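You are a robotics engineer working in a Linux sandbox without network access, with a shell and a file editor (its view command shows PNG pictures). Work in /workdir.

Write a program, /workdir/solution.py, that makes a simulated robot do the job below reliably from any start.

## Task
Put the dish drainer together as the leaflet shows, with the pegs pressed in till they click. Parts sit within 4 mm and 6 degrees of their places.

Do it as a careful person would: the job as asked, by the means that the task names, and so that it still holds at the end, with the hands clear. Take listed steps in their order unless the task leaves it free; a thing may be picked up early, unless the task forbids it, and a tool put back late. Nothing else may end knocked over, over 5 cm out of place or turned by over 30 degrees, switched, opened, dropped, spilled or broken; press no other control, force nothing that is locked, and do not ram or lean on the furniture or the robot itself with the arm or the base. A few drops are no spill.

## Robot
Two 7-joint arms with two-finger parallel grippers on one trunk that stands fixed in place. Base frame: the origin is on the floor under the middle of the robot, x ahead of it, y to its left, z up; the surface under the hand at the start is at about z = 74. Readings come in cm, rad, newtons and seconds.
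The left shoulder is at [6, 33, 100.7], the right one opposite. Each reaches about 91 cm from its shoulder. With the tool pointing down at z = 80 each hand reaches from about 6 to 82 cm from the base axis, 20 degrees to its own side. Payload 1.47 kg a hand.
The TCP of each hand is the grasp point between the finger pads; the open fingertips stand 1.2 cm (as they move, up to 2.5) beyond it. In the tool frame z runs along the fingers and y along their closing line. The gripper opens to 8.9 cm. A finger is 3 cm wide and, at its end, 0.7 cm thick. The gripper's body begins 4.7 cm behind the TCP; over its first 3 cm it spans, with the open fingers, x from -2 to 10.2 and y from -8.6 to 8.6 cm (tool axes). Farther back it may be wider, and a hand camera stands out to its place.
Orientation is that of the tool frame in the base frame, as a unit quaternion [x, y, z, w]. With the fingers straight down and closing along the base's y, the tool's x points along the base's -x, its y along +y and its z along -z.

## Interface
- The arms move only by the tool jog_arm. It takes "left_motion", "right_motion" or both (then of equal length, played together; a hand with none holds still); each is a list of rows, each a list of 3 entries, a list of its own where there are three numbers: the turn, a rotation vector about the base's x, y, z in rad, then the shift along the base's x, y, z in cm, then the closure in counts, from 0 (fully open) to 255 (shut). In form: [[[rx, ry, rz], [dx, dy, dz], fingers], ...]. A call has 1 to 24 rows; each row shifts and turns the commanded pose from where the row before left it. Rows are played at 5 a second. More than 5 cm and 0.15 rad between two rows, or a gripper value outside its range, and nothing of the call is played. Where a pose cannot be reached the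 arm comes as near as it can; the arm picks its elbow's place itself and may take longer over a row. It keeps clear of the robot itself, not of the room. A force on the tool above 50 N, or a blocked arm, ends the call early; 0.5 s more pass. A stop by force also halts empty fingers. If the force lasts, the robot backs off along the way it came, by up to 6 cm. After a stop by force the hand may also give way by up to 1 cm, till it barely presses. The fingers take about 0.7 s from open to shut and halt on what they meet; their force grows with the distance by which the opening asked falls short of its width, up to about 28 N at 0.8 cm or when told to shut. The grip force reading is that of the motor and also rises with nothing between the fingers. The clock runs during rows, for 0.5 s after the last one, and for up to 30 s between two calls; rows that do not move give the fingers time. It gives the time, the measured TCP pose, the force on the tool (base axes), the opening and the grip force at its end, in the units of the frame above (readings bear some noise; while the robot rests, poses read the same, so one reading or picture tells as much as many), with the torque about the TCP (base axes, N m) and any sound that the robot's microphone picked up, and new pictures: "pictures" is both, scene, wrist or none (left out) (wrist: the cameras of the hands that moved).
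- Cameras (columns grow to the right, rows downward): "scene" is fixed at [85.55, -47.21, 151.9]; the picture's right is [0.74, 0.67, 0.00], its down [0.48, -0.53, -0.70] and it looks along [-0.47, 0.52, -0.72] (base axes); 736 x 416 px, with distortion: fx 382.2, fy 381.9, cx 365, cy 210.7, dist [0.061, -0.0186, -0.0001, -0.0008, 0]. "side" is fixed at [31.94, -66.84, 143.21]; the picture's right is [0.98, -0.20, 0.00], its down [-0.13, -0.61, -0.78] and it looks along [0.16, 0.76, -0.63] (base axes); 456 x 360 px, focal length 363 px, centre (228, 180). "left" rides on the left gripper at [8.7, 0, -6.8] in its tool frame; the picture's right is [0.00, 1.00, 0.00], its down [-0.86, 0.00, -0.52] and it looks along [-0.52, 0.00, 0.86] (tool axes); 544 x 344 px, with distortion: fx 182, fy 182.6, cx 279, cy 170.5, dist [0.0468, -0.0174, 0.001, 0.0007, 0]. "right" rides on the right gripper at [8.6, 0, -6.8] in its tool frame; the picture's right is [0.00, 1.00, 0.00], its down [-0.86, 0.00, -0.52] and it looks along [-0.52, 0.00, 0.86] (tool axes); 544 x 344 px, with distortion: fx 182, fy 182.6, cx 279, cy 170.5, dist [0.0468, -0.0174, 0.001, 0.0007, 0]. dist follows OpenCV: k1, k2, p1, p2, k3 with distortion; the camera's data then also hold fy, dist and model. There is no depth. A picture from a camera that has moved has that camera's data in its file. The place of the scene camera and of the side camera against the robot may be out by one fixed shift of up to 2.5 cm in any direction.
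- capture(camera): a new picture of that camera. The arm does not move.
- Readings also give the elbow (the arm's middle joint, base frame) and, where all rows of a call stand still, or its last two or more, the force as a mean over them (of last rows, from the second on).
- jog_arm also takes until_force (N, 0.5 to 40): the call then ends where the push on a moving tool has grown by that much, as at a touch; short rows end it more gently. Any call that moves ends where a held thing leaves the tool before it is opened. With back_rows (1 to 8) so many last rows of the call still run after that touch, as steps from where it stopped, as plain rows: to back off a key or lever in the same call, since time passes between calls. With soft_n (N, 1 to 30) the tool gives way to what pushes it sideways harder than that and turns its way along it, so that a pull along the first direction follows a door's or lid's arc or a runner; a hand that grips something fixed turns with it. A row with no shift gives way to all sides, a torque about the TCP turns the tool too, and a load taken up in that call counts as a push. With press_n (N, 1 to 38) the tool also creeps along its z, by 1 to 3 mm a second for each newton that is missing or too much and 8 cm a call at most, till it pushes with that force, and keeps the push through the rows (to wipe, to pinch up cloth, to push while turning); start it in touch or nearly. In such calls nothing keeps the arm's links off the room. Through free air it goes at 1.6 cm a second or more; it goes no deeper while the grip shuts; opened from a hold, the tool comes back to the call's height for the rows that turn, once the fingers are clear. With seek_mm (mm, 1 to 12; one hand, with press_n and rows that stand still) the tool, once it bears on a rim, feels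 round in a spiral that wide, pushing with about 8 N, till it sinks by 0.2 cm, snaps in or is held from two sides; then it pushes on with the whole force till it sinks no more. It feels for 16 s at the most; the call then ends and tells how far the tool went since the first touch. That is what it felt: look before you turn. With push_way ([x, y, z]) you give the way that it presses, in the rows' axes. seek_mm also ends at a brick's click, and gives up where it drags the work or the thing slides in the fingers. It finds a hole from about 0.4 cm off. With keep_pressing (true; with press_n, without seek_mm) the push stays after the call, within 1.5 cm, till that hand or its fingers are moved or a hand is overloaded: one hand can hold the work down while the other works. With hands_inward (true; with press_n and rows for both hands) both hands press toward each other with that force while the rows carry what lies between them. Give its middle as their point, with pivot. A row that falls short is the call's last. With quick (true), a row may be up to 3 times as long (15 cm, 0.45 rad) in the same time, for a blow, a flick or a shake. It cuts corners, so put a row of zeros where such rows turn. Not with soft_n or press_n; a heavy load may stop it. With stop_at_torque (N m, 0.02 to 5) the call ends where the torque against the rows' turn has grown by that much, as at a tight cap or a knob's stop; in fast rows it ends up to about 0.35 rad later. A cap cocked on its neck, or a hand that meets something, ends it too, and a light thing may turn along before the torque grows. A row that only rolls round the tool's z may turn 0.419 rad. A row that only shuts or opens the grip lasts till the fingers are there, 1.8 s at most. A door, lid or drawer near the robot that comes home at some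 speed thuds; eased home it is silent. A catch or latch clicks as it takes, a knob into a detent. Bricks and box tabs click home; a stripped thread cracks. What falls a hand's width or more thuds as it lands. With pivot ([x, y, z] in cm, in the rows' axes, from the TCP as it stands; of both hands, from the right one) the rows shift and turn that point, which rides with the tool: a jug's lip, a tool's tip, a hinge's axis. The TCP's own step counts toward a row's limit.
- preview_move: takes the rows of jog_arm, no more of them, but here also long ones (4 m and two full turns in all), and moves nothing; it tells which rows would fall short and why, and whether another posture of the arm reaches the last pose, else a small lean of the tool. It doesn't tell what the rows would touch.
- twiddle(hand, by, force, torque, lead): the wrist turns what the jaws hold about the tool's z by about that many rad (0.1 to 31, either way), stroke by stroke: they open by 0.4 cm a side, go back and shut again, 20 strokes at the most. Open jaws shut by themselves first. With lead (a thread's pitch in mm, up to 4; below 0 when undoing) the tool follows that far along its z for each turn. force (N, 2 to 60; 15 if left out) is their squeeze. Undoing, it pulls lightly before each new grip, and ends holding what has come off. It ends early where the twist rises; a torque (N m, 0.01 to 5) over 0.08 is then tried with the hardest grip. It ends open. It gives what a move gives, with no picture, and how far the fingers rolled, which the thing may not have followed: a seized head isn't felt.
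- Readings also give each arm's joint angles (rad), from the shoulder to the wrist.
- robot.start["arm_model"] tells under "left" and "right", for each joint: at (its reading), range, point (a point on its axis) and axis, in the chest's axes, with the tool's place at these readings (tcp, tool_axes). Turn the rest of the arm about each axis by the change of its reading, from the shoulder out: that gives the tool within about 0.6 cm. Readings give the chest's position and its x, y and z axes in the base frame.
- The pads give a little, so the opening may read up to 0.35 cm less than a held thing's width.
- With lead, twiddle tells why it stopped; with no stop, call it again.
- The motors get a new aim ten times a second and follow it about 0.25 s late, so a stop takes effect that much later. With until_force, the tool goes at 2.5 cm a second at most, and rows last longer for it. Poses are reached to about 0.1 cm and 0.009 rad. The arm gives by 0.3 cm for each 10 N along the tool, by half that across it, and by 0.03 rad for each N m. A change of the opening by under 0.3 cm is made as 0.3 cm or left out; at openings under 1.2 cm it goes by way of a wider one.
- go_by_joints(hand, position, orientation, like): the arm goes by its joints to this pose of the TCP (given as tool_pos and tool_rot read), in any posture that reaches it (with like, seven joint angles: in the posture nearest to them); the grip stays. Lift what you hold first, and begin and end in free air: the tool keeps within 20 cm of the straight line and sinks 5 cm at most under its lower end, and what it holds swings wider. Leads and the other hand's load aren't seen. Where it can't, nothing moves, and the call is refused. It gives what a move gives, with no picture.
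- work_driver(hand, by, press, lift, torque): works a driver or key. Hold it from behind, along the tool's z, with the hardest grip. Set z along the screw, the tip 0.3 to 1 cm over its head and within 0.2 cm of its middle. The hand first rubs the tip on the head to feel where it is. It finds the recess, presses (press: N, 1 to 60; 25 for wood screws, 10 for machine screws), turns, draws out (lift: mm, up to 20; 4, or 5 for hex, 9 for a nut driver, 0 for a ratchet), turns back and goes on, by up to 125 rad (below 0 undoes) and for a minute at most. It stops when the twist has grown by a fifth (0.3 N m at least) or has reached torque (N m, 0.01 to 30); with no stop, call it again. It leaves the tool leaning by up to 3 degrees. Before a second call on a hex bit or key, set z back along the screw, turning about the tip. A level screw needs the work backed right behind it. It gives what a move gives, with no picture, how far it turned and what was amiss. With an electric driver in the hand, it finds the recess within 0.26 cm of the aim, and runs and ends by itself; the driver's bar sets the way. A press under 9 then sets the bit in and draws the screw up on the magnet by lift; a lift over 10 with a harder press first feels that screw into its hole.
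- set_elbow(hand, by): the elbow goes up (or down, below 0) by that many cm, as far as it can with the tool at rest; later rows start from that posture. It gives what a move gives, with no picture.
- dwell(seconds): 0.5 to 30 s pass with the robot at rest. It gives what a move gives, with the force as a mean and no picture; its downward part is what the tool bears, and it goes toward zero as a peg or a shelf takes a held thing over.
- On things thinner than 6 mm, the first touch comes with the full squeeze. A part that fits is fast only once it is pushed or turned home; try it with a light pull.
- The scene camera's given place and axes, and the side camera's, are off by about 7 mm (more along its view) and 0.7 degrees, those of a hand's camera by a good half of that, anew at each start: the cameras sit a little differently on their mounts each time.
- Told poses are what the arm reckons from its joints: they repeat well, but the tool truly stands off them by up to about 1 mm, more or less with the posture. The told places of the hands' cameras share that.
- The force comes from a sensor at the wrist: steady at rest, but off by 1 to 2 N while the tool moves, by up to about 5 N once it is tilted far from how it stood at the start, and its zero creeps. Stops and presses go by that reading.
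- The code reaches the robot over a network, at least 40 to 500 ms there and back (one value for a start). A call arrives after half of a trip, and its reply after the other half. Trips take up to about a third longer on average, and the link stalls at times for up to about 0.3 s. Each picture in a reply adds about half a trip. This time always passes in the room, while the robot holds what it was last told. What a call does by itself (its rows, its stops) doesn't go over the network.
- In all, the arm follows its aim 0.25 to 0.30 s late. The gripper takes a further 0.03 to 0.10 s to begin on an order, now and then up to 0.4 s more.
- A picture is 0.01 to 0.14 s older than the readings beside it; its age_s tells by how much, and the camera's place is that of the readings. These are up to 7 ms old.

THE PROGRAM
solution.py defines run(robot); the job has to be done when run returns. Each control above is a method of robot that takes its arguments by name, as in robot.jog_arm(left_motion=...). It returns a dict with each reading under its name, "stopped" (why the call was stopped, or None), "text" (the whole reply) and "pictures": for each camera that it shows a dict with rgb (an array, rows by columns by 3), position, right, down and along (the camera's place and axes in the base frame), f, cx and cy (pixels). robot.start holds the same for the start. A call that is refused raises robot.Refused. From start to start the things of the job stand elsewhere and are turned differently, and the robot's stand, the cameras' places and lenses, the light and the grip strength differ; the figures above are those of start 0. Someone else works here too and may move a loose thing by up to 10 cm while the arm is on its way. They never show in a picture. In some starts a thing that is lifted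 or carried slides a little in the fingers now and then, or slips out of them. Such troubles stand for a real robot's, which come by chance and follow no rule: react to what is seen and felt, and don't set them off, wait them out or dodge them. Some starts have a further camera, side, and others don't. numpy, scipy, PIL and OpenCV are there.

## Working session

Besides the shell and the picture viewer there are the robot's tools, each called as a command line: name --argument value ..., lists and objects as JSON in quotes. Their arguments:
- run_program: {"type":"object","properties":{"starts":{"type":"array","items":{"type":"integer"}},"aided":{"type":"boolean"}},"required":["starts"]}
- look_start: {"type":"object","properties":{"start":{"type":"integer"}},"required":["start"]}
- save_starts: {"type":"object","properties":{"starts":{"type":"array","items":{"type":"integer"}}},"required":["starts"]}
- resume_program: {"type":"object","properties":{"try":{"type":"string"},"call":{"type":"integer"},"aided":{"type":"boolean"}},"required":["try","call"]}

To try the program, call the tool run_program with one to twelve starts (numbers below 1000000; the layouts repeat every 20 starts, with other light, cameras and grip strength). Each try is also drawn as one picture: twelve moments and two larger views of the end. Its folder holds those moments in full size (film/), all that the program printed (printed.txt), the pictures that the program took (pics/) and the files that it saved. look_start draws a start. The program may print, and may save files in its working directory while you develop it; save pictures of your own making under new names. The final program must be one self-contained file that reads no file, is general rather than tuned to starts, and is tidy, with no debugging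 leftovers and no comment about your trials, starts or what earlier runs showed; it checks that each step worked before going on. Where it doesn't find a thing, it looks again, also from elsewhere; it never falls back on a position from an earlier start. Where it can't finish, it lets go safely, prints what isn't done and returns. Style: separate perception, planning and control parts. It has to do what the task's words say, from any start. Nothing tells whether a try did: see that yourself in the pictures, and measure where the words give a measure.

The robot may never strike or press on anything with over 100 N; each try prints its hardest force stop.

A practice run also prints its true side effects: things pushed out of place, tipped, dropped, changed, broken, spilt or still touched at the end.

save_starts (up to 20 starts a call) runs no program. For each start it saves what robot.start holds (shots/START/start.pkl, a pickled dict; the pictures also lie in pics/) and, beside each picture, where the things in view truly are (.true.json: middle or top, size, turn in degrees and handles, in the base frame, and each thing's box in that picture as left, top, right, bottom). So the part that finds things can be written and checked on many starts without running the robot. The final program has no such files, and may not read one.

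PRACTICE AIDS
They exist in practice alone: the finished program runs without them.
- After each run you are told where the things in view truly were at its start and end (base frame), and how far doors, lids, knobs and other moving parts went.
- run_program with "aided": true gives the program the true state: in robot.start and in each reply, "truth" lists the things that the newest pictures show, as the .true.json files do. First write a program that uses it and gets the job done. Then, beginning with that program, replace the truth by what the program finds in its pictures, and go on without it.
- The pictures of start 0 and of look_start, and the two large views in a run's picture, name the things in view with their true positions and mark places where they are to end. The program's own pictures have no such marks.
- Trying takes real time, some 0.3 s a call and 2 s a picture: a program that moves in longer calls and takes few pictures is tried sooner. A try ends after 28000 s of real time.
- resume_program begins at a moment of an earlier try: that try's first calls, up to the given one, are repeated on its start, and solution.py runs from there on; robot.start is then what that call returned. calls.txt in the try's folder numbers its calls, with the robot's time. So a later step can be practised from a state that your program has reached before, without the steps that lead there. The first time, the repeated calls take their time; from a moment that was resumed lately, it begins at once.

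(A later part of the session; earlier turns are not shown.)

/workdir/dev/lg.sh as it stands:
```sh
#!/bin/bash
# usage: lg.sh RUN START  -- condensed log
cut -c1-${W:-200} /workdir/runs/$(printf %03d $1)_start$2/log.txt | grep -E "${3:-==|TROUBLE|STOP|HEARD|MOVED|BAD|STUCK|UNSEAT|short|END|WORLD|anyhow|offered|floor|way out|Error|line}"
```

```bash
cd /workdir && export OMP_NUM_THREADS=1 && echo $PYTHONPATH && grep -n "elif not plan(part, seat, others)" src/d_plan.py; ./build.sh; cd dev; timeout 400 python3 moved.py 375 376; tail -c +27900 ../src/c_perception.py
```

```text
446:            elif not plan(part, seat, others):
2613 solution.py
375 [aside cup] [aside spout] sb sb [aside spout] [aside cup] 118s
eight), band(-3.5, height), band(-7.0, height)]
    return [(shade, inside, 1.0), (shade, band(1.5, height), -0.5), ("table", band(1.5, height), 0.3)]


def find_rectangles(survey, shade, half, height, count):
    found = survey.search(rectangle_probes(shade, half, height), range(-90, 90, 3), count, apart=18)
    dbg('rect', shade, [(round(score, 2), pose[:2, 3], round(yaw_of(pose))) for score, pose in found])  #DBG
    return [pose for score, pose in found if score > 0.6]


def find_leaflet(views, table):
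    """The pose of the leaflet's foot, or None."""
    def rows(lengths, across):
        return np.array([(0.59 * s, y, 0.81 * s) for s in lengths for y in across])

    probes = [("paper", rows((1.2, 3.7, 7.4, 12.3), span(-20, 20, 2)), 1.0), ("paper", rows((1.2, 3.7, 7.4, 12.3), (-23, 23)), -0.3),
              ("paper", grid((-1.5,), span(-20, 20, 2), (0,)), -0.5), ("paper", rows((1.2,), span(-20, 20, 2)), 0.5)]
    (score, pose), = Survey(views, table, (45, -40), (95, 45), 1.0, 25).search(probes, range(-45, 46, 3))
    dbg('leaflet', score, pose[:2, 3], yaw_of(pose))  #DBG
    return pose if score > 0.9 else None


def orient_base(views, pose):
    """The empty base's pose from that of its rectangle: its bores tell which way round it stands."""
    fits = [adjust(pose @ turn("z", angle), lambda at, reach: [bore_marks(view, at, range(len(BORES)), reach) for view in views],
                   (0.002, 0.002, 0.05, 1.0, 1.0, 0.3), (1.5, 1.0, 0.6)) for angle in (0, 180)]
    dbg('orient', [(fit.matched, fit.sought) for fit in fits])  #DBG
    return max(fits, key=lambda fit: fit.matched).pose


def presence(views, kind, pose):
    """From 0 to 1: how clearly the views show the part standing in its holder at `pose`."""
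    if kind not in HOOPS:
        fit = fit_part(views, kind, pose, np.eye(4), (0.01, 0.01, 0.001, 0.08, 0.08, 0.03), (0.4, 0.25), above=3.0)
        return fit.share * (fit.matched > 15)
    bar = carry(pose, kind.pieces[0][kind.pieces[0][:, 2] > kind.size[2] - 0.6])
    values = np.concatenate([view.sample(view.shade("metal"), view.project(bar[view.shows(bar)])) for view in views])
    return values.sum() / max(len(values), 15)


def stances(kind):
    """The ways in which a part may stand in its holder, the usual one first."""
    leans = [turn("x", angle) for angle in (0, 4, -4)]
    if kind is PEG:
        return leans + [turn("y", 4), turn("y", -4)]
    return [shift(x) @ lean for x in ((0, 0.7, -0.7, 1.4, -1.4) if kind is DIVIDER else (0,)) for lean in leans]


def parts_in_holders(views, board, kinds, holders):
    """The parts that stand in the given holders of a board."""
    parts = []
    for holder in holders:
        guesses = [(kind, board @ holder @ change, 0.1 * (k > 0)) for kind in kinds for k, change in enumerate(stances(kind))]
        evidence = [presence(views, kind, pose) - doubt for kind, pose, doubt in guesses]
        dbg(' holder', [kind.name for kind in kinds], np.array(evidence))  #DBG
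        if max(evidence) > 0.5:
            parts.append(Part(*guesses[np.argmax(evidence)][:2], in_holder=True))
    return parts


def find_free(views, world, kind, centre, radius):
    """The cup or the spout where it stands within `radius` of `centre`: a Fit, or None."""
    half = np.array(kind.size[:2]) / 2 if kind is CUP else np.array([2.7, 1.7])
    heights = (2.0, 4.0, 6.0, 8.0) if kind is CUP else (1.0, 2.0)

    def band(offset):
        return np.concatenate([rectangle_marks((0, 0), half + offset, z, 0.3, 1.2)[:, 0] for z in heights])

    survey = Survey(views, world.table, centre - radius, centre + radius, 0.5, 9)
    known = [part for part in world.parts if part.kind is not kind]
    cloud, fits = world.obstacles([part for part in world.parts if part not in known]), []
    for score, pose in survey.search([("green", band(-0.5), 1.0), ("green", band(1.3), -0.7)], range(0, 180, 10), 6, apart=3):
        taken = any(norm(carry(part.pose, part.kind.middle)[:2] - pose[:2, 3]) < part.kind.size[1] / 2 + 1.2 for part in known)
        if score > 0.2 and not taken and len(fits) < 4:
            pose[2, 3] = world.floor(pose[None, :3, 3])[0]
            fits += [fit_free(views, world, kind, pose @ turn("z", angle), cloud, (1.6, 1.2, 0.8, 0.5, 0.3))
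                     for angle in ((0,) if kind is CUP else (0, 180))]
            dbg(' free', kind.name, round(score, 2), pose[:2, 3], [(f.matched, f.sought, round(tilt_of(f.pose))) for f in fits[-2:]])  #DBG
    fits = [fit for fit in fits if fit.share > 0.5 and fit.matched > 40]
    return max(fits, key=lambda fit: fit.share, default=None)


class Volume:
    """From 0 to 1, how much some views agree on a shade, throughout the space over a piece of the table."""
    STEP = 0.3

    def __init__(self, views, world, shade, centre, radius):
        self.low = np.r_[centre[:2] - radius, world.table - 0.6]
        shape = np.ceil(np.array([2 * radius, 2 * radius, PARTS_HEIGHT + 2]) / self.STEP).astype(int)
        self.cells = (self.low + self.STEP * np.moveaxis(np.indices(shape), 0, -1)).reshape(-1, 3)
        votes, voters = np.zeros((2, len(self.cells)))
        for view in views:
            u, v = np.clip(np.rint(view.project(self.cells)), 0, np.array(view.free.shape[::-1]) - 1).astype(int).T
            votes += (view.shade(shade) * view.free)[v, u]
            voters += view.free[v, u]
        barred = self.cells[:, 2] < world.floor(self.cells) - 0.2
        if world.leaflet is not None:
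            x, y, z = carry(inv(world.leaflet), self.cells).T
            barred |= (x > 0.73 * z) & (abs(y) < 22)
        self.barred = np.pad(barred.reshape(shape)[1:-1, 1:-1, 1:-1], 1, constant_values=True)
        self.values = (((votes + 0.3) / (voters + 0.8)) ** 2).reshape(shape).astype(np.float32) * ~self.barred

    def mean(self, values, matrices, origins, points):
        """The mean of the values at some points, for each of many poses."""
        places = (matrices @ points.T.astype(np.float32) + (origins - self.low).astype(np.float32)[:, :, None]) / self.STEP + 0.5
        i, j, k = (np.clip(places[:, axis].astype(np.int32), 0, size - 1) for axis, size in enumerate(values.shape))
        return values[i, j, k].mean(axis=1)

    def search(self, kind, count):
        """Distinct poses in which the part fills the shade best, found by random trial and improvement."""
        random = np.random.default_rng(0)
        core = kind.core - kind.middle
        halo = grid(*(span(low - 1.2, high + 1.2, 0.4) for low, high in zip(core.min(axis=0), core.max(axis=0))))
        halo = halo[abs(distances(halo, core) - 1.05) < 0.15]
        if kind is CUP:
            halo = halo[np.any(abs(halo) > np.array(kind.size) / 2, axis=1)]
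        odds = self.values.ravel().astype(float) ** 4
        matrices = Rotation.random(120000, random).as_matrix().astype(np.float32)
        origins = (self.cells[random.choice(len(odds), len(matrices), p=odds / odds.sum())]
                   - np.einsum("nij,nj->ni", matrices, random.choice(core, len(matrices))))
        for blur, keep, probes in ((0.7, 2000, 24), (0.4, 400, 48), (0.15, 120, 160)):
            values = ndimage.gaussian_filter(self.values, blur / self.STEP)
            allowed = np.where(self.barred, -1, values)
            inside, outside = (points[np.linspace(0, len(points) - 1, probes).astype(int)] for points in (core, halo))

            def worth(*poses):
                return self.mean(allowed, *poses, inside) - self.mean(values, *poses, outside)

            best = np.argsort(-worth(matrices, origins))[:keep]
            matrices, origins = matrices[best], origins[best]
            scores = worth(matrices, origins)
            for _ in range(60):
                swings, steps = random.normal(size=(2, keep, 3)) * blur * random.uniform(0.1, 1.2, (keep, 1))
                tried = Rotation.from_rotvec(swings / 4).as_matrix().astype(np.float32) @ matrices, origins + steps
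                new = worth(*tried)
                better = new > scores
                matrices[better], origins[better], scores[better] = tried[0][better], tried[1][better], new[better]
        found = []
        for k in np.argsort(-scores):
            pose = frame(Rotation.from_matrix(matrices[k]).as_matrix(), origins[k]) @ shift(*-kind.middle)
            if all(distances(carry(pose, kind.core), carry(other, kind.core)).max() > 0.9 for other in found):
                found.append(pose)
        return found[:count]


def upended(kind, pose):
    return pose @ shift(z=kind.size[2]) @ turn("x", 180)


def mouth_contrast(views, pose, cloud):
    """How much darker than its rim the cup's top is: above 0 if the mouth is there, below if it isn't, 0 if unseen."""
    top, contrasts = pose @ shift(z=CUP.size[2]), []
    rim = carry(top, rectangle_marks((0, 0), (4.33, 2.63), 0, 0.6, 0.4)[:, 0])
    inside = carry(top, grid(span(-3.75, 3.75, 0.4), span(-2.05, 2.05, 0.4), (0,)))
    for view in views:
        seen = [points[view.shows(points, cloud)] for points in (rim, inside)]
        if unit(carry(inv(top), view.eye))[2] > 0.2 and len(seen[0]) > 0.3 * len(rim) and len(seen[1]) > 0.4 * len(inside):
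            light, dark = (np.percentile(view.sample(view.grey, view.project(points)), 25) for points in seen)
            contrasts.append(light - dark - 0.3)
    return np.median(contrasts) if contrasts else 0.0


def find_anyhow(views, world, kind, centre, radius):
    """The best Fit for a part that lies in whatever attitude within `radius` of `centre`."""
    leaflet = [] if world.leaflet is None else carry(world.leaflet, LEAFLET_TILES)
    views = [view.without(world.lookalikes(kind)).without_solids(leaflet) for view in views]
    poses = Volume(views, world, kind.shade, centre, radius).search(kind, 6)
    if kind in (PEG, SPOUT):
        poses += [upended(kind, pose) for pose in poses[:3]]
    fits = [fit_free(views, world, kind, pose, world.obstacles(), (0.7, 0.4, 0.25)) for pose in poses]
    if kind is CUP and max(fit.share for fit in fits) < 0.7:       # a box fills much the same space whichever side is up
        poses = [pose @ shift(*kind.middle) @ turn(axis, 90) @ shift(*-kind.middle) for pose in poses[:3] for axis in "xyz"]
        fits += [fit_free(views, world, kind, pose, world.obstacles(), (2.5, 2.0, 1.2, 0.7, 0.4, 0.25)) for pose in poses]
    best = max(fits, key=lambda fit: fit.share * min(fit.matched, 120))
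    if kind is CUP:
        best.pose = max(best.pose, upended(kind, best.pose), key=lambda pose: mouth_contrast(views, pose, world.obstacles()))
    dbg(' anyhow', kind.name, [(f.matched, f.sought) for f in fits], brief(kind, best.pose))  #DBG
    return best
```

run_program --starts '[109,89,125,41,44,63,22,146]' --aided true

```text
start 109: the program ran to its end; ended at 1266 s after 699 calls; force stops 0; side effects: none; picture: runs/025_start109/film.png
truly, at the start (base frame, cm): drainer base middle [41.0, -10.2, 75.6], turned -161.0 degrees; tall hoop middle [49.0, 38.8, 79.8], turned -90.0 degrees; tall hoop middle [49.1, 23.8, 79.8], turned -90.0 degrees; tall hoop middle [33.9, 31.3, 79.8], turned -90.0 degrees; tall hoop middle [33.9, 23.8, 79.8], turned -90.0 degrees; low hoop middle [49.1, 31.3, 78.1], turned -90.0 degrees; low hoop middle [33.8, 38.8, 78.1], turned -90.0 degrees; cutlery cup middle [41.4, -43.2, 79.6], turned -117.0 degrees; cup divider middle [31.5, -44.0, 80.5], turned -90.0 degrees; drain spout middle [58.7, -36.9, 75.5], turned 87.0 degrees; glass peg middle [52.5, -30.5, 80.8], turned 90.0 degrees; glass peg middle [52.5, -37.0, 80.8], turned 90.0 degrees; glass peg middle [52.5, -43.5, 80.8], turned 90.0 degrees; cutlery cup board middle [41.5, -38.5, 75.7], turned -90.0 degrees; hoop board middle [41.5, 31.3, 75.6], turned -90.0 degrees; leaflet middle [71.6, -8.4, 87.3], turned -88.0 degrees
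truly, at the end (base frame, cm): drainer base middle [41.0, -10.2, 75.6], turned -161.0 degrees; tall hoop middle [44.6, -12.1, 79.8], turned -161.0 degrees; tall hoop middle [48.0, -10.9, 79.8], turned -161.0 degrees; tall hoop middle [51.3, -9.7, 79.8], turned -161.0 degrees; tall hoop middle [54.7, -8.5, 79.8], turned -160.0 degrees; low hoop middle [37.8, -14.5, 78.1], turned -160.0 degrees; low hoop middle [41.2, -13.2, 78.1], turned -160.0 degrees; cutlery cup middle [31.9, -17.9, 79.6], turned 19.0 degrees; cup divider middle [32.0, -17.8, 80.9], turned 19.0 degrees; drain spout middle [22.3, -10.8, 75.9], turned -161.0 degrees; glass peg middle [49.4, 0.6, 81.0], turned 50.0 degrees; glass peg middle [41.4, -2.1, 81.0], turned 50.0 degrees; glass peg middle [33.3, -4.9, 81.0], turned 49.0 degrees; cutlery cup board middle [41.2, -38.5, 75.7], turned -90.0 degrees; hoop board middle [41.5, 31.3, 75.6], turned -90.0 degrees; pepperoni pizza slice middle [46.5, -70.0, 76.0], turned -87.0 degrees
Looking again, as the tall hoop isn't where it was.
All parts are fitted.

start 89: the program ran to its end; ended at 1000 s after 682 calls; force stops 0; side effects: none; picture: runs/025_start89/film.png
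truly, at the start (base frame, cm): drainer base middle [41.0, -10.2, 75.6], turned -161.0 degrees; tall hoop middle [49.0, 38.8, 79.8], turned -90.0 degrees; tall hoop middle [49.1, 23.8, 79.8], turned -90.0 degrees; tall hoop middle [33.9, 31.3, 79.8], turned -90.0 degrees; tall hoop middle [33.9, 23.8, 79.8], turned -90.0 degrees; low hoop middle [49.1, 31.3, 78.1], turned -90.0 degrees; low hoop middle [33.8, 38.8, 78.1], turned -90.0 degrees; cutlery cup middle [41.4, -43.2, 79.6], turned -117.0 degrees; cup divider middle [31.5, -44.0, 80.5], turned -90.0 degrees; drain spout middle [58.7, -36.9, 75.5], turned 87.0 degrees; glass peg middle [52.5, -30.5, 80.8], turned 90.0 degrees; glass peg middle [52.5, -37.0, 80.8], turned 90.0 degrees; glass peg middle [52.5, -43.5, 80.8], turned 90.0 degrees; hoop board middle [41.5, 31.3, 75.6], turned -90.0 degrees; cutlery cup board middle [41.5, -38.5, 75.7], turned -90.0 degrees; leaflet middle [71.6, -8.4, 87.3], turned -88.0 degrees
truly, at the end (base frame, cm): drainer base middle [41.0, -10.2, 75.6], turned -161.0 degrees; tall hoop middle [44.5, -12.0, 79.8], turned -160.0 degrees; tall hoop middle [48.0, -11.0, 79.8], turned -161.0 degrees; tall hoop middle [51.3, -9.8, 79.8], turned -161.0 degrees; tall hoop middle [54.7, -8.5, 79.8], turned -161.0 degrees; low hoop middle [37.7, -14.4, 78.1], turned -161.0 degrees; low hoop middle [41.2, -13.3, 78.1], turned -161.0 degrees; cutlery cup middle [31.9, -17.8, 79.6], turned 19.0 degrees; cup divider middle [31.9, -17.8, 80.9], turned 19.0 degrees; drain spout middle [22.3, -11.0, 75.9], turned -161.0 degrees; glass peg middle [49.4, 0.7, 81.0], turned 49.0 degrees; glass peg middle [41.4, -2.1, 81.0], turned 49.0 degrees; glass peg middle [33.3, -4.9, 81.0], turned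 56.0 degrees; cutlery cup board middle [41.5, -38.5, 75.7], turned -90.0 degrees; hoop board middle [41.5, 31.3, 75.6], turned -90.0 degrees; pepperoni pizza slice middle [46.5, -70.0, 76.0], turned -87.0 degrees
All parts are fitted.

start 125: the program ran to its end; ended at 1023 s after 652 calls; force stops 0; side effects: none; picture: runs/025_start125/film.png
truly, at the start (base frame, cm): drainer base middle [38.5, 0.8, 75.6], turned -91.0 degrees; tall hoop middle [51.5, 40.2, 79.8], turned -85.0 degrees; tall hoop middle [52.7, 25.3, 79.8], turned -85.0 degrees; tall hoop middle [37.0, 31.5, 79.8], turned -85.0 degrees; tall hoop middle [37.6, 24.1, 79.8], turned -85.0 degrees; low hoop middle [52.1, 32.8, 78.1], turned -85.0 degrees; low hoop middle [36.3, 39.0, 78.1], turned -85.0 degrees; cutlery cup middle [52.0, -51.2, 79.5], turned -58.0 degrees; cup divider middle [30.0, -45.4, 80.5], turned -86.0 degrees; drain spout middle [29.6, -34.0, 76.0], turned 11.0 degrees; glass peg middle [49.9, -30.3, 80.8], turned 94.0 degrees; glass peg middle [50.4, -36.8, 80.8], turned 94.0 degrees; glass peg middle [50.9, -43.3, 80.8], turned 94.0 degrees; leaflet middle [67.7, -9.0, 87.3], turned -92.0 degrees; hoop board middle [44.5, 32.1, 75.6], turned -85.0 degrees; cutlery cup board middle [39.6, -39.1, 75.7], turned -86.0 degrees
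truly, at the end (base frame, cm): drainer base middle [38.5, 0.5, 75.6], turned -91.0 degrees; tall hoop middle [41.5, 3.2, 79.8], turned -91.0 degrees; tall hoop middle [41.6, 6.8, 79.8], turned -91.0 degrees; tall hoop middle [41.7, 10.3, 79.8], turned -91.0 degrees; tall hoop middle [41.8, 13.9, 79.8], turned -91.0 degrees; low hoop middle [41.5, -4.1, 78.1], turned -91.0 degrees; low hoop middle [41.5, -0.4, 78.1], turned -91.0 degrees; cutlery cup middle [42.6, -10.7, 79.6], turned -91.0 degrees; cup divider middle [42.5, -10.6, 80.9], turned 89.0 degrees; drain spout middle [32.6, -17.3, 75.9], turned -91.0 degrees; glass peg middle [31.3, 12.1, 81.0], turned 59.0 degrees; glass peg middle [31.1, 3.6, 81.0], turned 59.0 degrees; glass peg middle [31.0, -4.8, 81.0], turned 60.0 degrees; cutlery cup board middle [39.5, -39.2, 75.7], turned -86.0 degrees; pepperoni pizza slice middle [46.5, -70.0, 76.0], turned -87.0 degrees; hoop board middle [44.5, 32.1, 75.6], turned -85.0 degrees
All parts are fitted.

start 41: the program ran to its end; ended at 944 s after 597 calls; force stops 0; side effects: none; picture: runs/025_start41/film.png
truly, at the start (base frame, cm): drainer base middle [60.3, 1.8, 75.6], turned -15.0 degrees; tall hoop middle [72.0, 42.1, 79.8], turned -90.0 degrees; tall hoop middle [72.0, 27.1, 79.8], turned -90.0 degrees; tall hoop middle [56.8, 34.6, 79.8], turned -90.0 degrees; tall hoop middle [56.8, 27.1, 79.8], turned -90.0 degrees; low hoop middle [72.0, 34.6, 78.1], turned -90.0 degrees; low hoop middle [56.8, 42.1, 78.1], turned -90.0 degrees; cutlery cup middle [44.9, -23.6, 79.4], turned 158.0 degrees; cup divider middle [51.4, -40.0, 80.5], turned -92.0 degrees; drain spout middle [60.5, -44.4, 76.0], turned -148.0 degrees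; glass peg middle [72.9, -27.2, 80.8], turned 88.0 degrees; glass peg middle [72.6, -33.7, 80.8], turned 88.0 degrees; glass peg middle [72.4, -40.2, 80.8], turned 88.0 degrees; hoop board middle [64.4, 34.6, 75.6], turned -90.0 degrees; cutlery cup board middle [61.6, -34.8, 75.7], turned -92.0 degrees
truly, at the end (base frame, cm): drainer base middle [60.3, 1.8, 75.6], turned -15.0 degrees; tall hoop middle [58.5, 5.5, 79.8], turned 165.0 degrees; tall hoop middle [55.0, 6.4, 79.8], turned 165.0 degrees; tall hoop middle [51.5, 7.3, 79.8], turned -15.0 degrees; tall hoop middle [48.0, 8.2, 79.8], turned -15.0 degrees; low hoop middle [65.4, 3.6, 78.1], turned -15.0 degrees; low hoop middle [62.0, 4.5, 78.1], turned -15.0 degrees; cutlery cup middle [72.1, 3.0, 79.6], turned -15.0 degrees; cup divider middle [72.0, 3.0, 80.9], turned -15.0 degrees; drain spout middle [76.1, -8.2, 75.9], turned -15.0 degrees; glass peg middle [47.3, -2.3, 81.0], turned 75.0 degrees; glass peg middle [55.6, -4.5, 81.0], turned 75.0 degrees; glass peg middle [63.8, -6.8, 81.0], turned 75.0 degrees
All parts are fitted.

start 44: the program ran to its end; ended at 2380 s after 1306 calls; force stops 0; side effects: none; picture: runs/025_start44/film.png
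truly, at the start (base frame, cm): drainer base middle [48.6, 4.2, 75.6], turned -88.0 degrees; tall hoop middle [54.1, 45.4, 79.8], turned -93.0 degrees; tall hoop middle [53.2, 30.4, 79.8], turned -93.0 degrees; tall hoop middle [38.5, 38.8, 79.8], turned -93.0 degrees; tall hoop middle [38.1, 31.3, 79.8], turned -93.0 degrees; low hoop middle [53.7, 37.9, 78.1], turned -93.0 degrees; low hoop middle [38.9, 46.3, 78.1], turned -93.0 degrees; cutlery cup middle [37.4, -21.9, 79.6], turned -49.0 degrees; cup divider middle [36.9, -34.0, 80.5], turned -90.0 degrees; drain spout middle [41.5, -36.7, 76.0], turned -6.0 degrees; glass peg middle [57.8, -20.3, 80.8], turned 90.0 degrees; glass peg middle [57.8, -26.8, 80.8], turned 90.0 degrees; glass peg middle [57.9, -33.3, 80.8], turned 90.0 degrees; hoop board middle [46.1, 38.4, 75.6], turned -93.0 degrees; cutlery cup board middle [46.8, -28.4, 75.7], turned -90.0 degrees; leaflet middle [74.7, 4.6, 87.3], turned -89.0 degrees
truly, at the end (base frame, cm): drainer base middle [48.0, 2.2, 75.6], turned -66.0 degrees; tall hoop middle [47.4, 2.3, 75.2], turned 86.0 degrees; tall hoop middle [48.2, 9.2, 79.8], turned -66.0 degrees; tall hoop middle [46.7, 12.5, 79.8], turned -66.0 degrees; tall hoop middle [45.3, 15.8, 79.8], turned -66.0 degrees; low hoop middle [53.7, 37.9, 78.1], turned -93.0 degrees; low hoop middle [38.9, 46.3, 78.1], turned -93.0 degrees; cutlery cup middle [37.4, -21.9, 79.6], turned -49.0 degrees; cup divider middle [36.9, -34.0, 80.5], turned -90.0 degrees; drain spout middle [50.1, -16.4, 76.0], turned -66.0 degrees; glass peg middle [57.8, -20.3, 80.8], turned 90.0 degrees; glass peg middle [57.8, -26.8, 80.8], turned 90.0 degrees; glass peg middle [57.9, -33.3, 80.8], turned 90.0 degrees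; leaflet middle [74.7, 4.6, 87.3], turned -89.0 degrees; cutlery cup board middle [46.8, -28.4, 75.7], turned -90.0 degrees; pepperoni pizza slice middle [51.5, -60.0, 76.0], turned -87.0 degrees
Searching, as the tall hoop slipped out of the fingers.
Offering it anew, as the tall hoop can't be made out in the left hand.
Offering it anew, as the tall hoop has shifted in the left hand.
Offering it anew, as the tall hoop has shifted in the left hand.
Offering it anew, as the tall hoop has shifted in the left hand.
Searching, as the tall hoop slipped out of the fingers.
Looking again, as the hand met something on its way to the tall hoop.
Looking again, as the hand met something on its way to the tall hoop.
Searching, as the tall hoop slipped out of the fingers.
Searching, as the tall hoop slipped out of the fingers.
Looking again, as the robot refused a move: row 1 steps farther than a row can; nothing moved.
Looking again, as the robot refused a move: row 1 steps farther than a row can; nothing moved.
Looking again, as the robot refused a move: row 1 steps farther than a row can; nothing moved.
Looking again, as the robot refused a move: row 1 steps farther than a row can; nothing moved.
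Looking again, as the robot refused a move: row 1 steps farther than a row can; nothing moved.
Looking again, as the robot refused a move: row 1 steps farther than a row can; nothing moved.
While clearing the hands, the robot refused a move: row 1 steps farther than a row can; nothing moved.
Not fitted: tall hoop, low hoop, low hoop, cup, divider, peg, peg, peg

start 63: the program ran to its end; ended at 1696 s after 1075 calls; force stops 0; side effects: none; picture: runs/025_start63/film.png
truly, at the start (base frame, cm): drainer base middle [48.8, -8.8, 75.6], turned 88.0 degrees; tall hoop middle [59.9, 32.5, 79.8], turned -94.0 degrees; tall hoop middle [59.0, 17.5, 79.8], turned -94.0 degrees; tall hoop middle [44.3, 25.9, 79.8], turned -94.0 degrees; tall hoop middle [43.8, 18.5, 79.8], turned -94.0 degrees; low hoop middle [59.5, 25.0, 78.1], turned -94.0 degrees; low hoop middle [44.8, 33.4, 78.1], turned -94.0 degrees; cutlery cup middle [38.1, -32.6, 79.6], turned -156.0 degrees; cup divider middle [40.8, -46.5, 80.5], turned -93.0 degrees; drain spout middle [53.6, -49.1, 76.0], turned -119.0 degrees; glass peg middle [62.4, -34.1, 80.8], turned 87.0 degrees; glass peg middle [62.1, -40.6, 80.8], turned 87.0 degrees; glass peg middle [61.8, -47.1, 80.8], turned 87.0 degrees; cutlery cup board middle [51.0, -41.5, 75.7], turned -93.0 degrees; hoop board middle [51.9, 25.5, 75.6], turned -94.0 degrees
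truly, at the end (base frame, cm): drainer base middle [48.8, -8.8, 75.6], turned 88.0 degrees; tall hoop middle [45.7, -11.4, 79.8], turned -92.0 degrees; tall hoop middle [45.5, -14.9, 79.8], turned -92.0 degrees; tall hoop middle [45.4, -18.5, 79.8], turned -93.0 degrees; tall hoop middle [45.2, -22.2, 79.8], turned -92.0 degrees; low hoop middle [45.9, -4.1, 78.1], turned -92.0 degrees; low hoop middle [45.8, -7.8, 78.1], turned -92.0 degrees; cutlery cup middle [45.0, 2.6, 79.6], turned -92.0 degrees; cup divider middle [45.0, 2.7, 80.9], turned 88.0 degrees; drain spout middle [55.0, 8.9, 75.9], turned 88.0 degrees; glass peg middle [55.7, -20.5, 81.0], turned 177.0 degrees; glass peg middle [56.1, -12.0, 81.0], turned 177.0 degrees; glass peg middle [56.4, -3.5, 81.0], turned 177.0 degrees; cutlery cup board middle [50.9, -41.5, 75.7], turned -93.0 degrees
Looking again, as the fingers missed the spout.
Searching, as the tall hoop slipped out of the fingers.
Searching, as the tall hoop slipped out of the fingers.
Searching, as the low hoop slipped out of the fingers.
All parts are fitted.

start 22: the program ran to its end; ended at 879 s after 600 calls; force stops 0; side effects: none; picture: runs/025_start22/film.png
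truly, at the start (base frame, cm): drainer base middle [46.2, -8.8, 75.6], turned -104.0 degrees; tall hoop middle [58.0, 35.3, 79.8], turned -87.0 degrees; tall hoop middle [58.7, 20.3, 79.8], turned -87.0 degrees; tall hoop middle [43.2, 27.1, 79.8], turned -87.0 degrees; tall hoop middle [43.6, 19.6, 79.8], turned -87.0 degrees; low hoop middle [58.4, 27.8, 78.1], turned -87.0 degrees; low hoop middle [42.8, 34.5, 78.1], turned -87.0 degrees; cutlery cup middle [32.3, -42.2, 79.6], turned 100.0 degrees; cup divider middle [35.1, -49.5, 80.5], turned -88.0 degrees; drain spout middle [49.6, -32.8, 76.0], turned -67.0 degrees; glass peg middle [55.5, -35.1, 80.8], turned 92.0 degrees; glass peg middle [55.8, -41.6, 80.8], turned 92.0 degrees; glass peg middle [56.1, -48.1, 80.8], turned 92.0 degrees; cutlery cup board middle [44.8, -43.6, 75.7], turned -88.0 degrees; hoop board middle [50.8, 27.4, 75.6], turned -87.0 degrees; leaflet middle [77.2, -16.6, 87.3], turned -97.0 degrees
truly, at the end (base frame, cm): drainer base middle [46.3, -9.0, 75.6], turned -104.0 degrees; tall hoop middle [49.8, -7.0, 79.8], turned -104.0 degrees; tall hoop middle [50.7, -3.4, 79.8], turned -104.0 degrees; tall hoop middle [51.5, -0.1, 79.8], turned -103.0 degrees; tall hoop middle [52.3, 3.4, 79.8], turned -104.0 degrees; low hoop middle [48.1, -14.1, 78.1], turned -104.0 degrees; low hoop middle [49.0, -10.5, 78.1], turned -104.0 degrees; cutlery cup middle [47.7, -20.8, 79.6], turned 76.0 degrees; cup divider middle [47.7, -20.7, 80.9], turned 76.0 degrees; drain spout middle [36.7, -25.0, 75.9], turned -104.0 degrees; glass peg middle [41.8, 4.0, 81.0], turned 46.0 degrees; glass peg middle [39.8, -4.2, 81.0], turned 45.0 degrees; glass peg middle [37.8, -12.5, 81.0], turned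 47.0 degrees; cutlery cup board middle [44.9, -43.6, 75.7], turned -88.0 degrees
All parts are fitted.

start 146: the program ran to its end; ended at 1027 s after 645 calls; force stops 0; side effects: none; picture: runs/025_start146/film.png
truly, at the start (base frame, cm): drainer base middle [51.3, -9.1, 75.6], turned -34.0 degrees; tall hoop middle [63.0, 34.0, 79.8], turned -93.0 degrees; tall hoop middle [62.1, 19.0, 79.8], turned -93.0 degrees; tall hoop middle [47.4, 27.4, 79.8], turned -93.0 degrees; tall hoop middle [46.9, 19.9, 79.8], turned -93.0 degrees; low hoop middle [62.5, 26.5, 78.1], turned -93.0 degrees; low hoop middle [47.8, 34.9, 78.1], turned -93.0 degrees; cutlery cup middle [47.8, -32.6, 79.6], turned 93.0 degrees; cup divider middle [42.4, -46.7, 80.5], turned -92.0 degrees; drain spout middle [57.4, -50.7, 76.0], turned -23.0 degrees; glass peg middle [63.8, -34.0, 80.8], turned 88.0 degrees; glass peg middle [63.6, -40.5, 80.8], turned 88.0 degrees; glass peg middle [63.4, -47.0, 80.8], turned 88.0 degrees; hoop board middle [54.9, 27.0, 75.6], turned -93.0 degrees; pepperoni pizza slice middle [56.5, -75.0, 76.0], turned -87.0 degrees
truly, at the end (base frame, cm): drainer base middle [51.4, -9.1, 75.6], turned -34.0 degrees; tall hoop middle [47.8, -3.0, 79.8], turned -34.0 degrees; tall hoop middle [44.8, -1.1, 79.8], turned -34.0 degrees; tall hoop middle [50.8, -5.1, 79.8], turned -34.0 degrees; tall hoop middle [41.8, 0.9, 79.8], turned -34.0 degrees; low hoop middle [56.8, -9.1, 78.1], turned -35.0 degrees; low hoop middle [53.8, -7.1, 78.1], turned -34.0 degrees; cutlery cup middle [63.1, -12.0, 79.6], turned 146.0 degrees; cup divider middle [63.1, -12.0, 80.9], turned -34.0 degrees; drain spout middle [63.0, -23.7, 75.9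], turned -34.0 degrees; glass peg middle [37.7, -8.7, 81.0], turned 56.0 degrees; glass peg middle [44.7, -13.5, 81.0], turned 56.0 degrees; glass peg middle [51.8, -18.2, 81.0], turned 55.0 degrees
Searching, as the tall hoop slipped out of the fingers.
Searching, as the low hoop slipped out of the fingers.
All parts are fitted.
```

```bash
cd /workdir; W=230 dev/lg.sh 25 44 '==|TROUBLE|STOP|HEARD|MOVED|BAD|short|END|WORLD|anyhow|offered|floor|way out|Error|line|ELBOW|grip' | sed -n 1,140p
```

```text
WORLD t 189.5 12 base T d=[0.01 0.03] yaw=-0.3
== 0spo_ right cost 1.2 lean 10 w 3.4 at [0.3 0.  1.3] fitting True aside True t 189.5 call 101
 grip 3.39 27.4 [-0.2  0.1  0.1]
== 0spo_ right cost 0.6 lean 10 w 3.4 at [0.56 0.   1.3 ] fitting True aside False t 257.3 call 129
 grip 3.39 27.8 [0.  0.1 0.2]
  MOVED drain spout [ 43.7 -13.7  80. ] [ 43.9 -13.9  75.9] -88.0 4 0spo_out call 229
== 1tal_ left cost 0.0 lean 20 w 0.6 at [0.  0.  9.5] fitting True aside False t 417.4 call 230
 grip 0.58 26.3 [ 0.5  0.  -0.2]
  HEARD thud call 246 hover
  STOP 246 hover stopped in row 6 (left hand): the held thing left the tool; the commanded pose is now the measured one 0.0 4.61 [50.96, 17.51, 97.74] [23.99, -52.0, 108.0]
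TROUBLE 1tal_hover the tall hoop slipped out of the fingers call 246
 anyhow tall hoop [(254, 291), (249, 287), (252, 289), (249, 288), (196, 305), (254, 291)] T d=[-0.01  0.08 -0.  ] yaw=12.1 tilt=117/114.7
 anyhow tall hoop [(228, 273), (187, 296), (166, 281), (230, 273), (167, 277), (229, 273)] T d=[-0.03  0.09  0.02] yaw=12.3 tilt=117/114.7
== 1tal_ left cost 1.3 lean 0 w 0.6 at [-5.5   0.    5.32] fitting False aside False t 497.0 call 273
 grip 0.61 26.6 [ 0.4 -0.7 -0.3]
 held lift 0.61 prior T d=[-0.32  2.49  0.78] yaw=-5.8 tilt=132/114.7 BAD | 22/47 [ 0.    0.06 -0.02] [-1.  -0.1] | 23/46 [ 0.01  0.06 -0.02] [-1.1 -0.1] | 28/49 [-0.13  1.51  0.9 ] [6.1 0.7] -> T d=[-0.31  2.41  0.85] yaw=-5.8 ti
== hand over to right cost 0.0 fitting True w 0.6 at [0.  0.  9.5] leans 68 68 call 293
 offered 4 57 145 21 2.83 T d=[-0.58  1.34  1.8 ] yaw=-0.5 tilt=64/43.0 BAD
TROUBLE 1tal_give the tall hoop can't be made out in the left hand call 307
== hand over to right cost 0.4 fitting True w 0.6 at [0.  0.  9.5] leans 68 68 call 307
 offered 4 69 126 21 4.446 T d=[0.11 1.89 0.63] yaw=-13.5 tilt=64/64.2 BAD
TROUBLE 1tal_Rgive the tall hoop has shifted in the left hand call 321
== hand over to right cost 0.4 fitting True w 0.6 at [0.  0.  9.5] leans 74 74 call 321
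 offered 3 53 106 21 3.594 T d=[0.73 1.71 3.7 ] yaw=15.2 tilt=62/58.1 BAD
TROUBLE 1tal_RRgive the tall hoop has shifted in the left hand call 336
== hand over to right cost 0.7 fitting True w 0.6 at [0.  0.  9.5] leans 59 59 call 336
 offered 2 33 60 21 8.643 T d=[ 0.61 -2.78  4.02] yaw=-52.1 tilt=81/72.7 BAD
TROUBLE 1tal_RRRgive the tall hoop has shifted in the left hand call 350
  ELBOW 355 give jog_arm left [30.49, 18.29, 109.01] [0.382, 1.196, 1.054, 1.403, 0.976, -0.361, 0.588]
  ELBOW 356 give jog_arm left [30.5, 18.21, 109.0] [0.382, 1.196, 1.054, 1.403, 0.976, -0.361, 0.588]
  ELBOW 357 give jog_arm left [32.41, 23.11, 110.12] [0.182, 1.187, 1.246, 1.641, 0.93, -0.49, 0.557]
 anyhow tall hoop [(326, 330), (326, 330), (222, 342), (210, 329), (326, 330), (326, 330)] T d=[0.01 0.   0.09] yaw=-1.6 tilt=90/90.3
 anyhow tall hoop [(332, 333), (332, 333), (227, 328), (223, 318), (332, 333), (227, 328)] T d=[0.02 0.01 0.12] yaw=-1.5 tilt=90/90.0
== 1tal_ right cost 3.7 lean 0 w 0.6 at [-5.5   0.    2.96] fitting False aside False t 748.3 call 397
 floor 0.02 [-0.1  0.2  0.7]
 grip 0.61 27.0 [0.4 0.3 0.6]
== hand over to left cost 0.5 fitting True w 0.6 at [0.  0.  9.5] leans 10 60 call 420
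 offered 4 152 178 1 0.88 T d=[0.02 0.03 0.11] yaw=-22.9 tilt=80/79.9
 offered 5 192 222 1 0.082 T d=[0.02 0.05 0.14] yaw=-24.0 tilt=80/80.1
 offered 6 217 257 1 0.043 T d=[0.03 0.03 0.13] yaw=-24.1 tilt=80/80.3
 grip 0.58 26.6 [ 0.3 -0.2 -0.1]
== straighten 0.1
== 2tal_ left cost 0.0 lean 20 w 0.6 at [0.  0.  9.5] fitting True aside False t 949.0 call 502
 grip 0.58 26.3 [ 1.1  0.6 -0.4]
== straighten -0.1
== straighten -0.2
== 3tal_ left cost 0.0 lean 20 w 0.6 at [0.  0.  9.5] fitting True aside False t 1043.2 call 558
 grip 0.58 26.8 [ 0.9  0.  -0.4]
== 4tal_ left cost 0.0 lean 20 w 0.6 at [0.  0.  9.5] fitting True aside False t 1115.5 call 602
 grip 0.58 26.8 [ 0.7  0.3 -0.6]
  STOP 624 hover stopped in row 5 (left hand): the held thing left the tool; the commanded pose is now the measured one 0.0 1.79 [48.53, 1.23, 92.4] [23.99, -51.96, 108.01]
TROUBLE 4tal_hover the tall hoop slipped out of the fingers call 624
 anyhow tall hoop [(273, 289), (169, 253), (273, 289), (169, 254), (272, 290), (168, 259)] T d=[ 0.01 -0.09  0.06] yaw=-88.8 tilt=90/90.7
 anyhow tall hoop [(239, 269), (146, 231), (239, 268), (147, 232), (148, 262), (239, 268)] T d=[-0.01  0.08  0.06] yaw=-89.1 tilt=90/90.2
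== 4tal_ right cost 2.0 lean 0 w 0.6 at [-5.5   0.    2.96] fitting False aside False t 1264.1 call 690
TROUBLE 4tal_pre the hand met something on its way to the tall hoop call 721
WORLD t 1503.0 11 base T d=[0.   0.01] yaw=-0.4
 anyhow tall hoop [(263, 277), (264, 277), (166, 243), (169, 270), (264, 278), (168, 255)] T d=[ 0.02 -0.06  0.03] yaw=-89.1 tilt=90/90.6
 anyhow tall hoop [(232, 270), (148, 231), (229, 268), (149, 233), (232, 270), (150, 257)] T d=[ 0.02 -0.08  0.07] yaw=-88.8 tilt=90/90.1
== 4tal_ right cost 2.2 lean 0 w 0.6 at [5.5  0.   2.96] fitting False aside False t 1598.7 call 874
TROUBLE 4tal_pre the hand met something on its way to the tall hoop call 903
WORLD t 1833.9 11 base T d=[0.02 0.01] yaw=-0.4
 anyhow tall hoop [(269, 280), (270, 279), (271, 282), (173, 245), (269, 279), (176, 270)] T d=[ 0.01 -0.06  0.04] yaw=-89.3 tilt=90/90.7
 anyhow tall hoop [(230, 268), (142, 232), (140, 235), (227, 268), (146, 253), (140, 245)] T d=[ 0.01 -0.07  0.07] yaw=-88.8 tilt=90/90.1
== 4tal_ left cost 2.9 lean 0 w 0.6 at [5.5  0.   4.14] fitting False aside False t 1928.9 call 1055
 grip 0.58 27.3 [ 0.3 -2.5 -1. ]
 held lift 0.58 prior T d=[ 0.06 -1.14  0.04] yaw=-84.9 tilt=92/90.3 BAD | 14/40 [-0.08  0.02 -0.02] [ 0.4 -0.1] | 11/37 [-0.08  0.03 -0.02] [ 0.4 -0.1] | 38/39 [-0.04 -1.32  0.43] [ 2.  -0.3] -> T d=[ 0.13  0.15 -0.39] yaw=-84.3 
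== hand over to right cost 0.3 fitting True w 0.6 at [0.  0.  9.5] leans 61 61 call 1095
  STOP 1096 give stopped in row 5 (left hand): the held thing left the tool; the commanded pose is now the measured one 0.0 1.89 [41.03, 3.61, 93.5] [24.06, -51.99, 107.98]
TROUBLE 4tal_give the tall hoop slipped out of the fingers call 1096
 anyhow tall hoop [(168, 182), (165, 181), (101, 199), (162, 180), (145, 268), (156, 275)] T d=[ 0.01 -0.15  0.04] yaw=-89.2 tilt=90/91.4
 anyhow tall hoop [(145, 167), (146, 173), (141, 253), (140, 251), (85, 181), (91, 201)] T d=[ 0.01 -0.17  0.02] yaw=-89.9 tilt=90/91.0
== 4tal_ right cost 2.9 lean 15 w 0.6 at [5.5 0.  0.6] fitting False aside False t 2100.6 call 1158
 grip 0.58 27.5 [1.2 0.1 1. ]
  MOVED drainer base [48.5  4.2 75.6] [48.2  3.9 77.2] -90.0 10 4tal_lift call 1198
  MOVED drain spout [ 43.8 -13.9  75.9] [ 43.  -14.   78.5] -90.0 11 4tal_lift call 1198
 held lift 0.61 prior T d=[ 0.05 -0.99  0.05] yaw=-85.2 tilt=92/89.1 BAD | 20/57 [ 0.   -0.1  -0.04] [ 0.6 -0.1] | 19/57 [ 0.   -0.11 -0.05] [ 0.7 -0.2] | 47/57 [ 0.07 -0.94  0.05] [ 2.1 -0.5] -> T d=[-0.04 -0.05  0.01] yaw=-84.6 
== hand over to left cost 1.0 fitting True w 0.6 at [0.  0.  9.5] leans 45 45 call 1198
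  STOP 1199 give stopped in row 10 (right hand): the held thing left the tool; the commanded pose is now the measured one 0.0 0.0 [23.98, 52.0, 108.06] [44.05, -5.73, 91.88]
TROUBLE 4tal_give the tall hoop slipped out of the fingers call 1199
  MOVED drainer base [48.2  3.9 77.2] [48.   2.2 75.6] -66.0 0 4tal_Rsearch call 1208
  MOVED drain spout [ 43.  -14.   78.5] [ 50.1 -16.4  76. ] -66.0 0 4tal_Rsearch call 1208
 anyhow tall hoop [(134, 160), (130, 149), (132, 163), (135, 162), (134, 151), (102, 170)] T d=[ -5.3    0.44 -11.7 ] yaw=-28.9 tilt=90/86.8 BAD
 anyhow tall hoop [(177, 208), (152, 213), (143, 216), (132, 231), (174, 206), (152, 200)] T d=[ -5.39   0.5  -11.58] yaw=-28.4 tilt=90/86.7 BAD
== 4tal_ left cost 2.9 lean 0 w 0.6 at [5.5 0.  6.5] fitting False aside False t 2288.6 call 1259
 part see 80 123 [ 0.02  0.02 -0.03] T d=[ -5.48   0.61 -11.51] yaw=-28.0 tilt=90/85.8 BAD
  ELBOW 1292 see jog_arm left [32.19, 20.21, 107.0] [-2.559, -1.232, 2.351, 0.412, -1.979, -1.251, 1.929]
  ELBOW 1293 see set_elbow left [31.9, 19.9, 107.4] [-2.546, -1.216, 2.354, 0.45, -1.979, -1.243, 1.908]
TROUBLE 4tal_see the robot refused a move: row 1 steps farther than a row can; nothing moved call 1293
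  ELBOW 1294 over jog_arm left [31.1, 19.0, 108.42] [-2.468, -1.227, 2.03, 0.539, -1.676, -1.321, 1.848]
TROUBLE 4tal_Rover the robot refused a move: row 1 steps farther than a row can; nothing moved call 1294
  ELBOW 1295 over jog_arm left [31.5, 19.51, 108.19] [-2.491, -1.234, 2.021, 0.485, -1.672, -1.335, 1.881]
TROUBLE 4tal_RRover the robot refused a move: row 1 steps farther than a row can; nothing moved call 1295
  ELBOW 1296 over jog_arm left [31.5, 19.61, 108.38] [-2.492, -1.229, 2.016, 0.478, -1.67, -1.344, 1.888]
TROUBLE 4tal_RRRover the robot refused a move: row 1 steps farther than a row can; nothing moved call 1296
  ELBOW 1297 over jog_arm left [31.39, 19.69, 108.6] [-2.492, -1.223, 2.012, 0.475, -1.669, -1.351, 1.892]
TROUBLE 4tal_RRRRover the robot refused a move: row 1 steps farther than a row can; nothing moved call 1297
  ELBOW 1298 over jog_arm left [31.22, 19.38, 108.9] [-2.477, -1.215, 1.998, 0.506, -1.662, -1.356, 1.878]
TROUBLE 4tal_RRRRRover the robot refused a move: row 1 steps farther than a row can; nothing moved call 1298
  ELBOW 1299 over jog_arm left [31.3, 19.6, 109.01] [-2.487, -1.213, 1.993, 0.482, -1.658, -1.365, 1.894]
END t 2379.8 calls 1299 pics 271
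```

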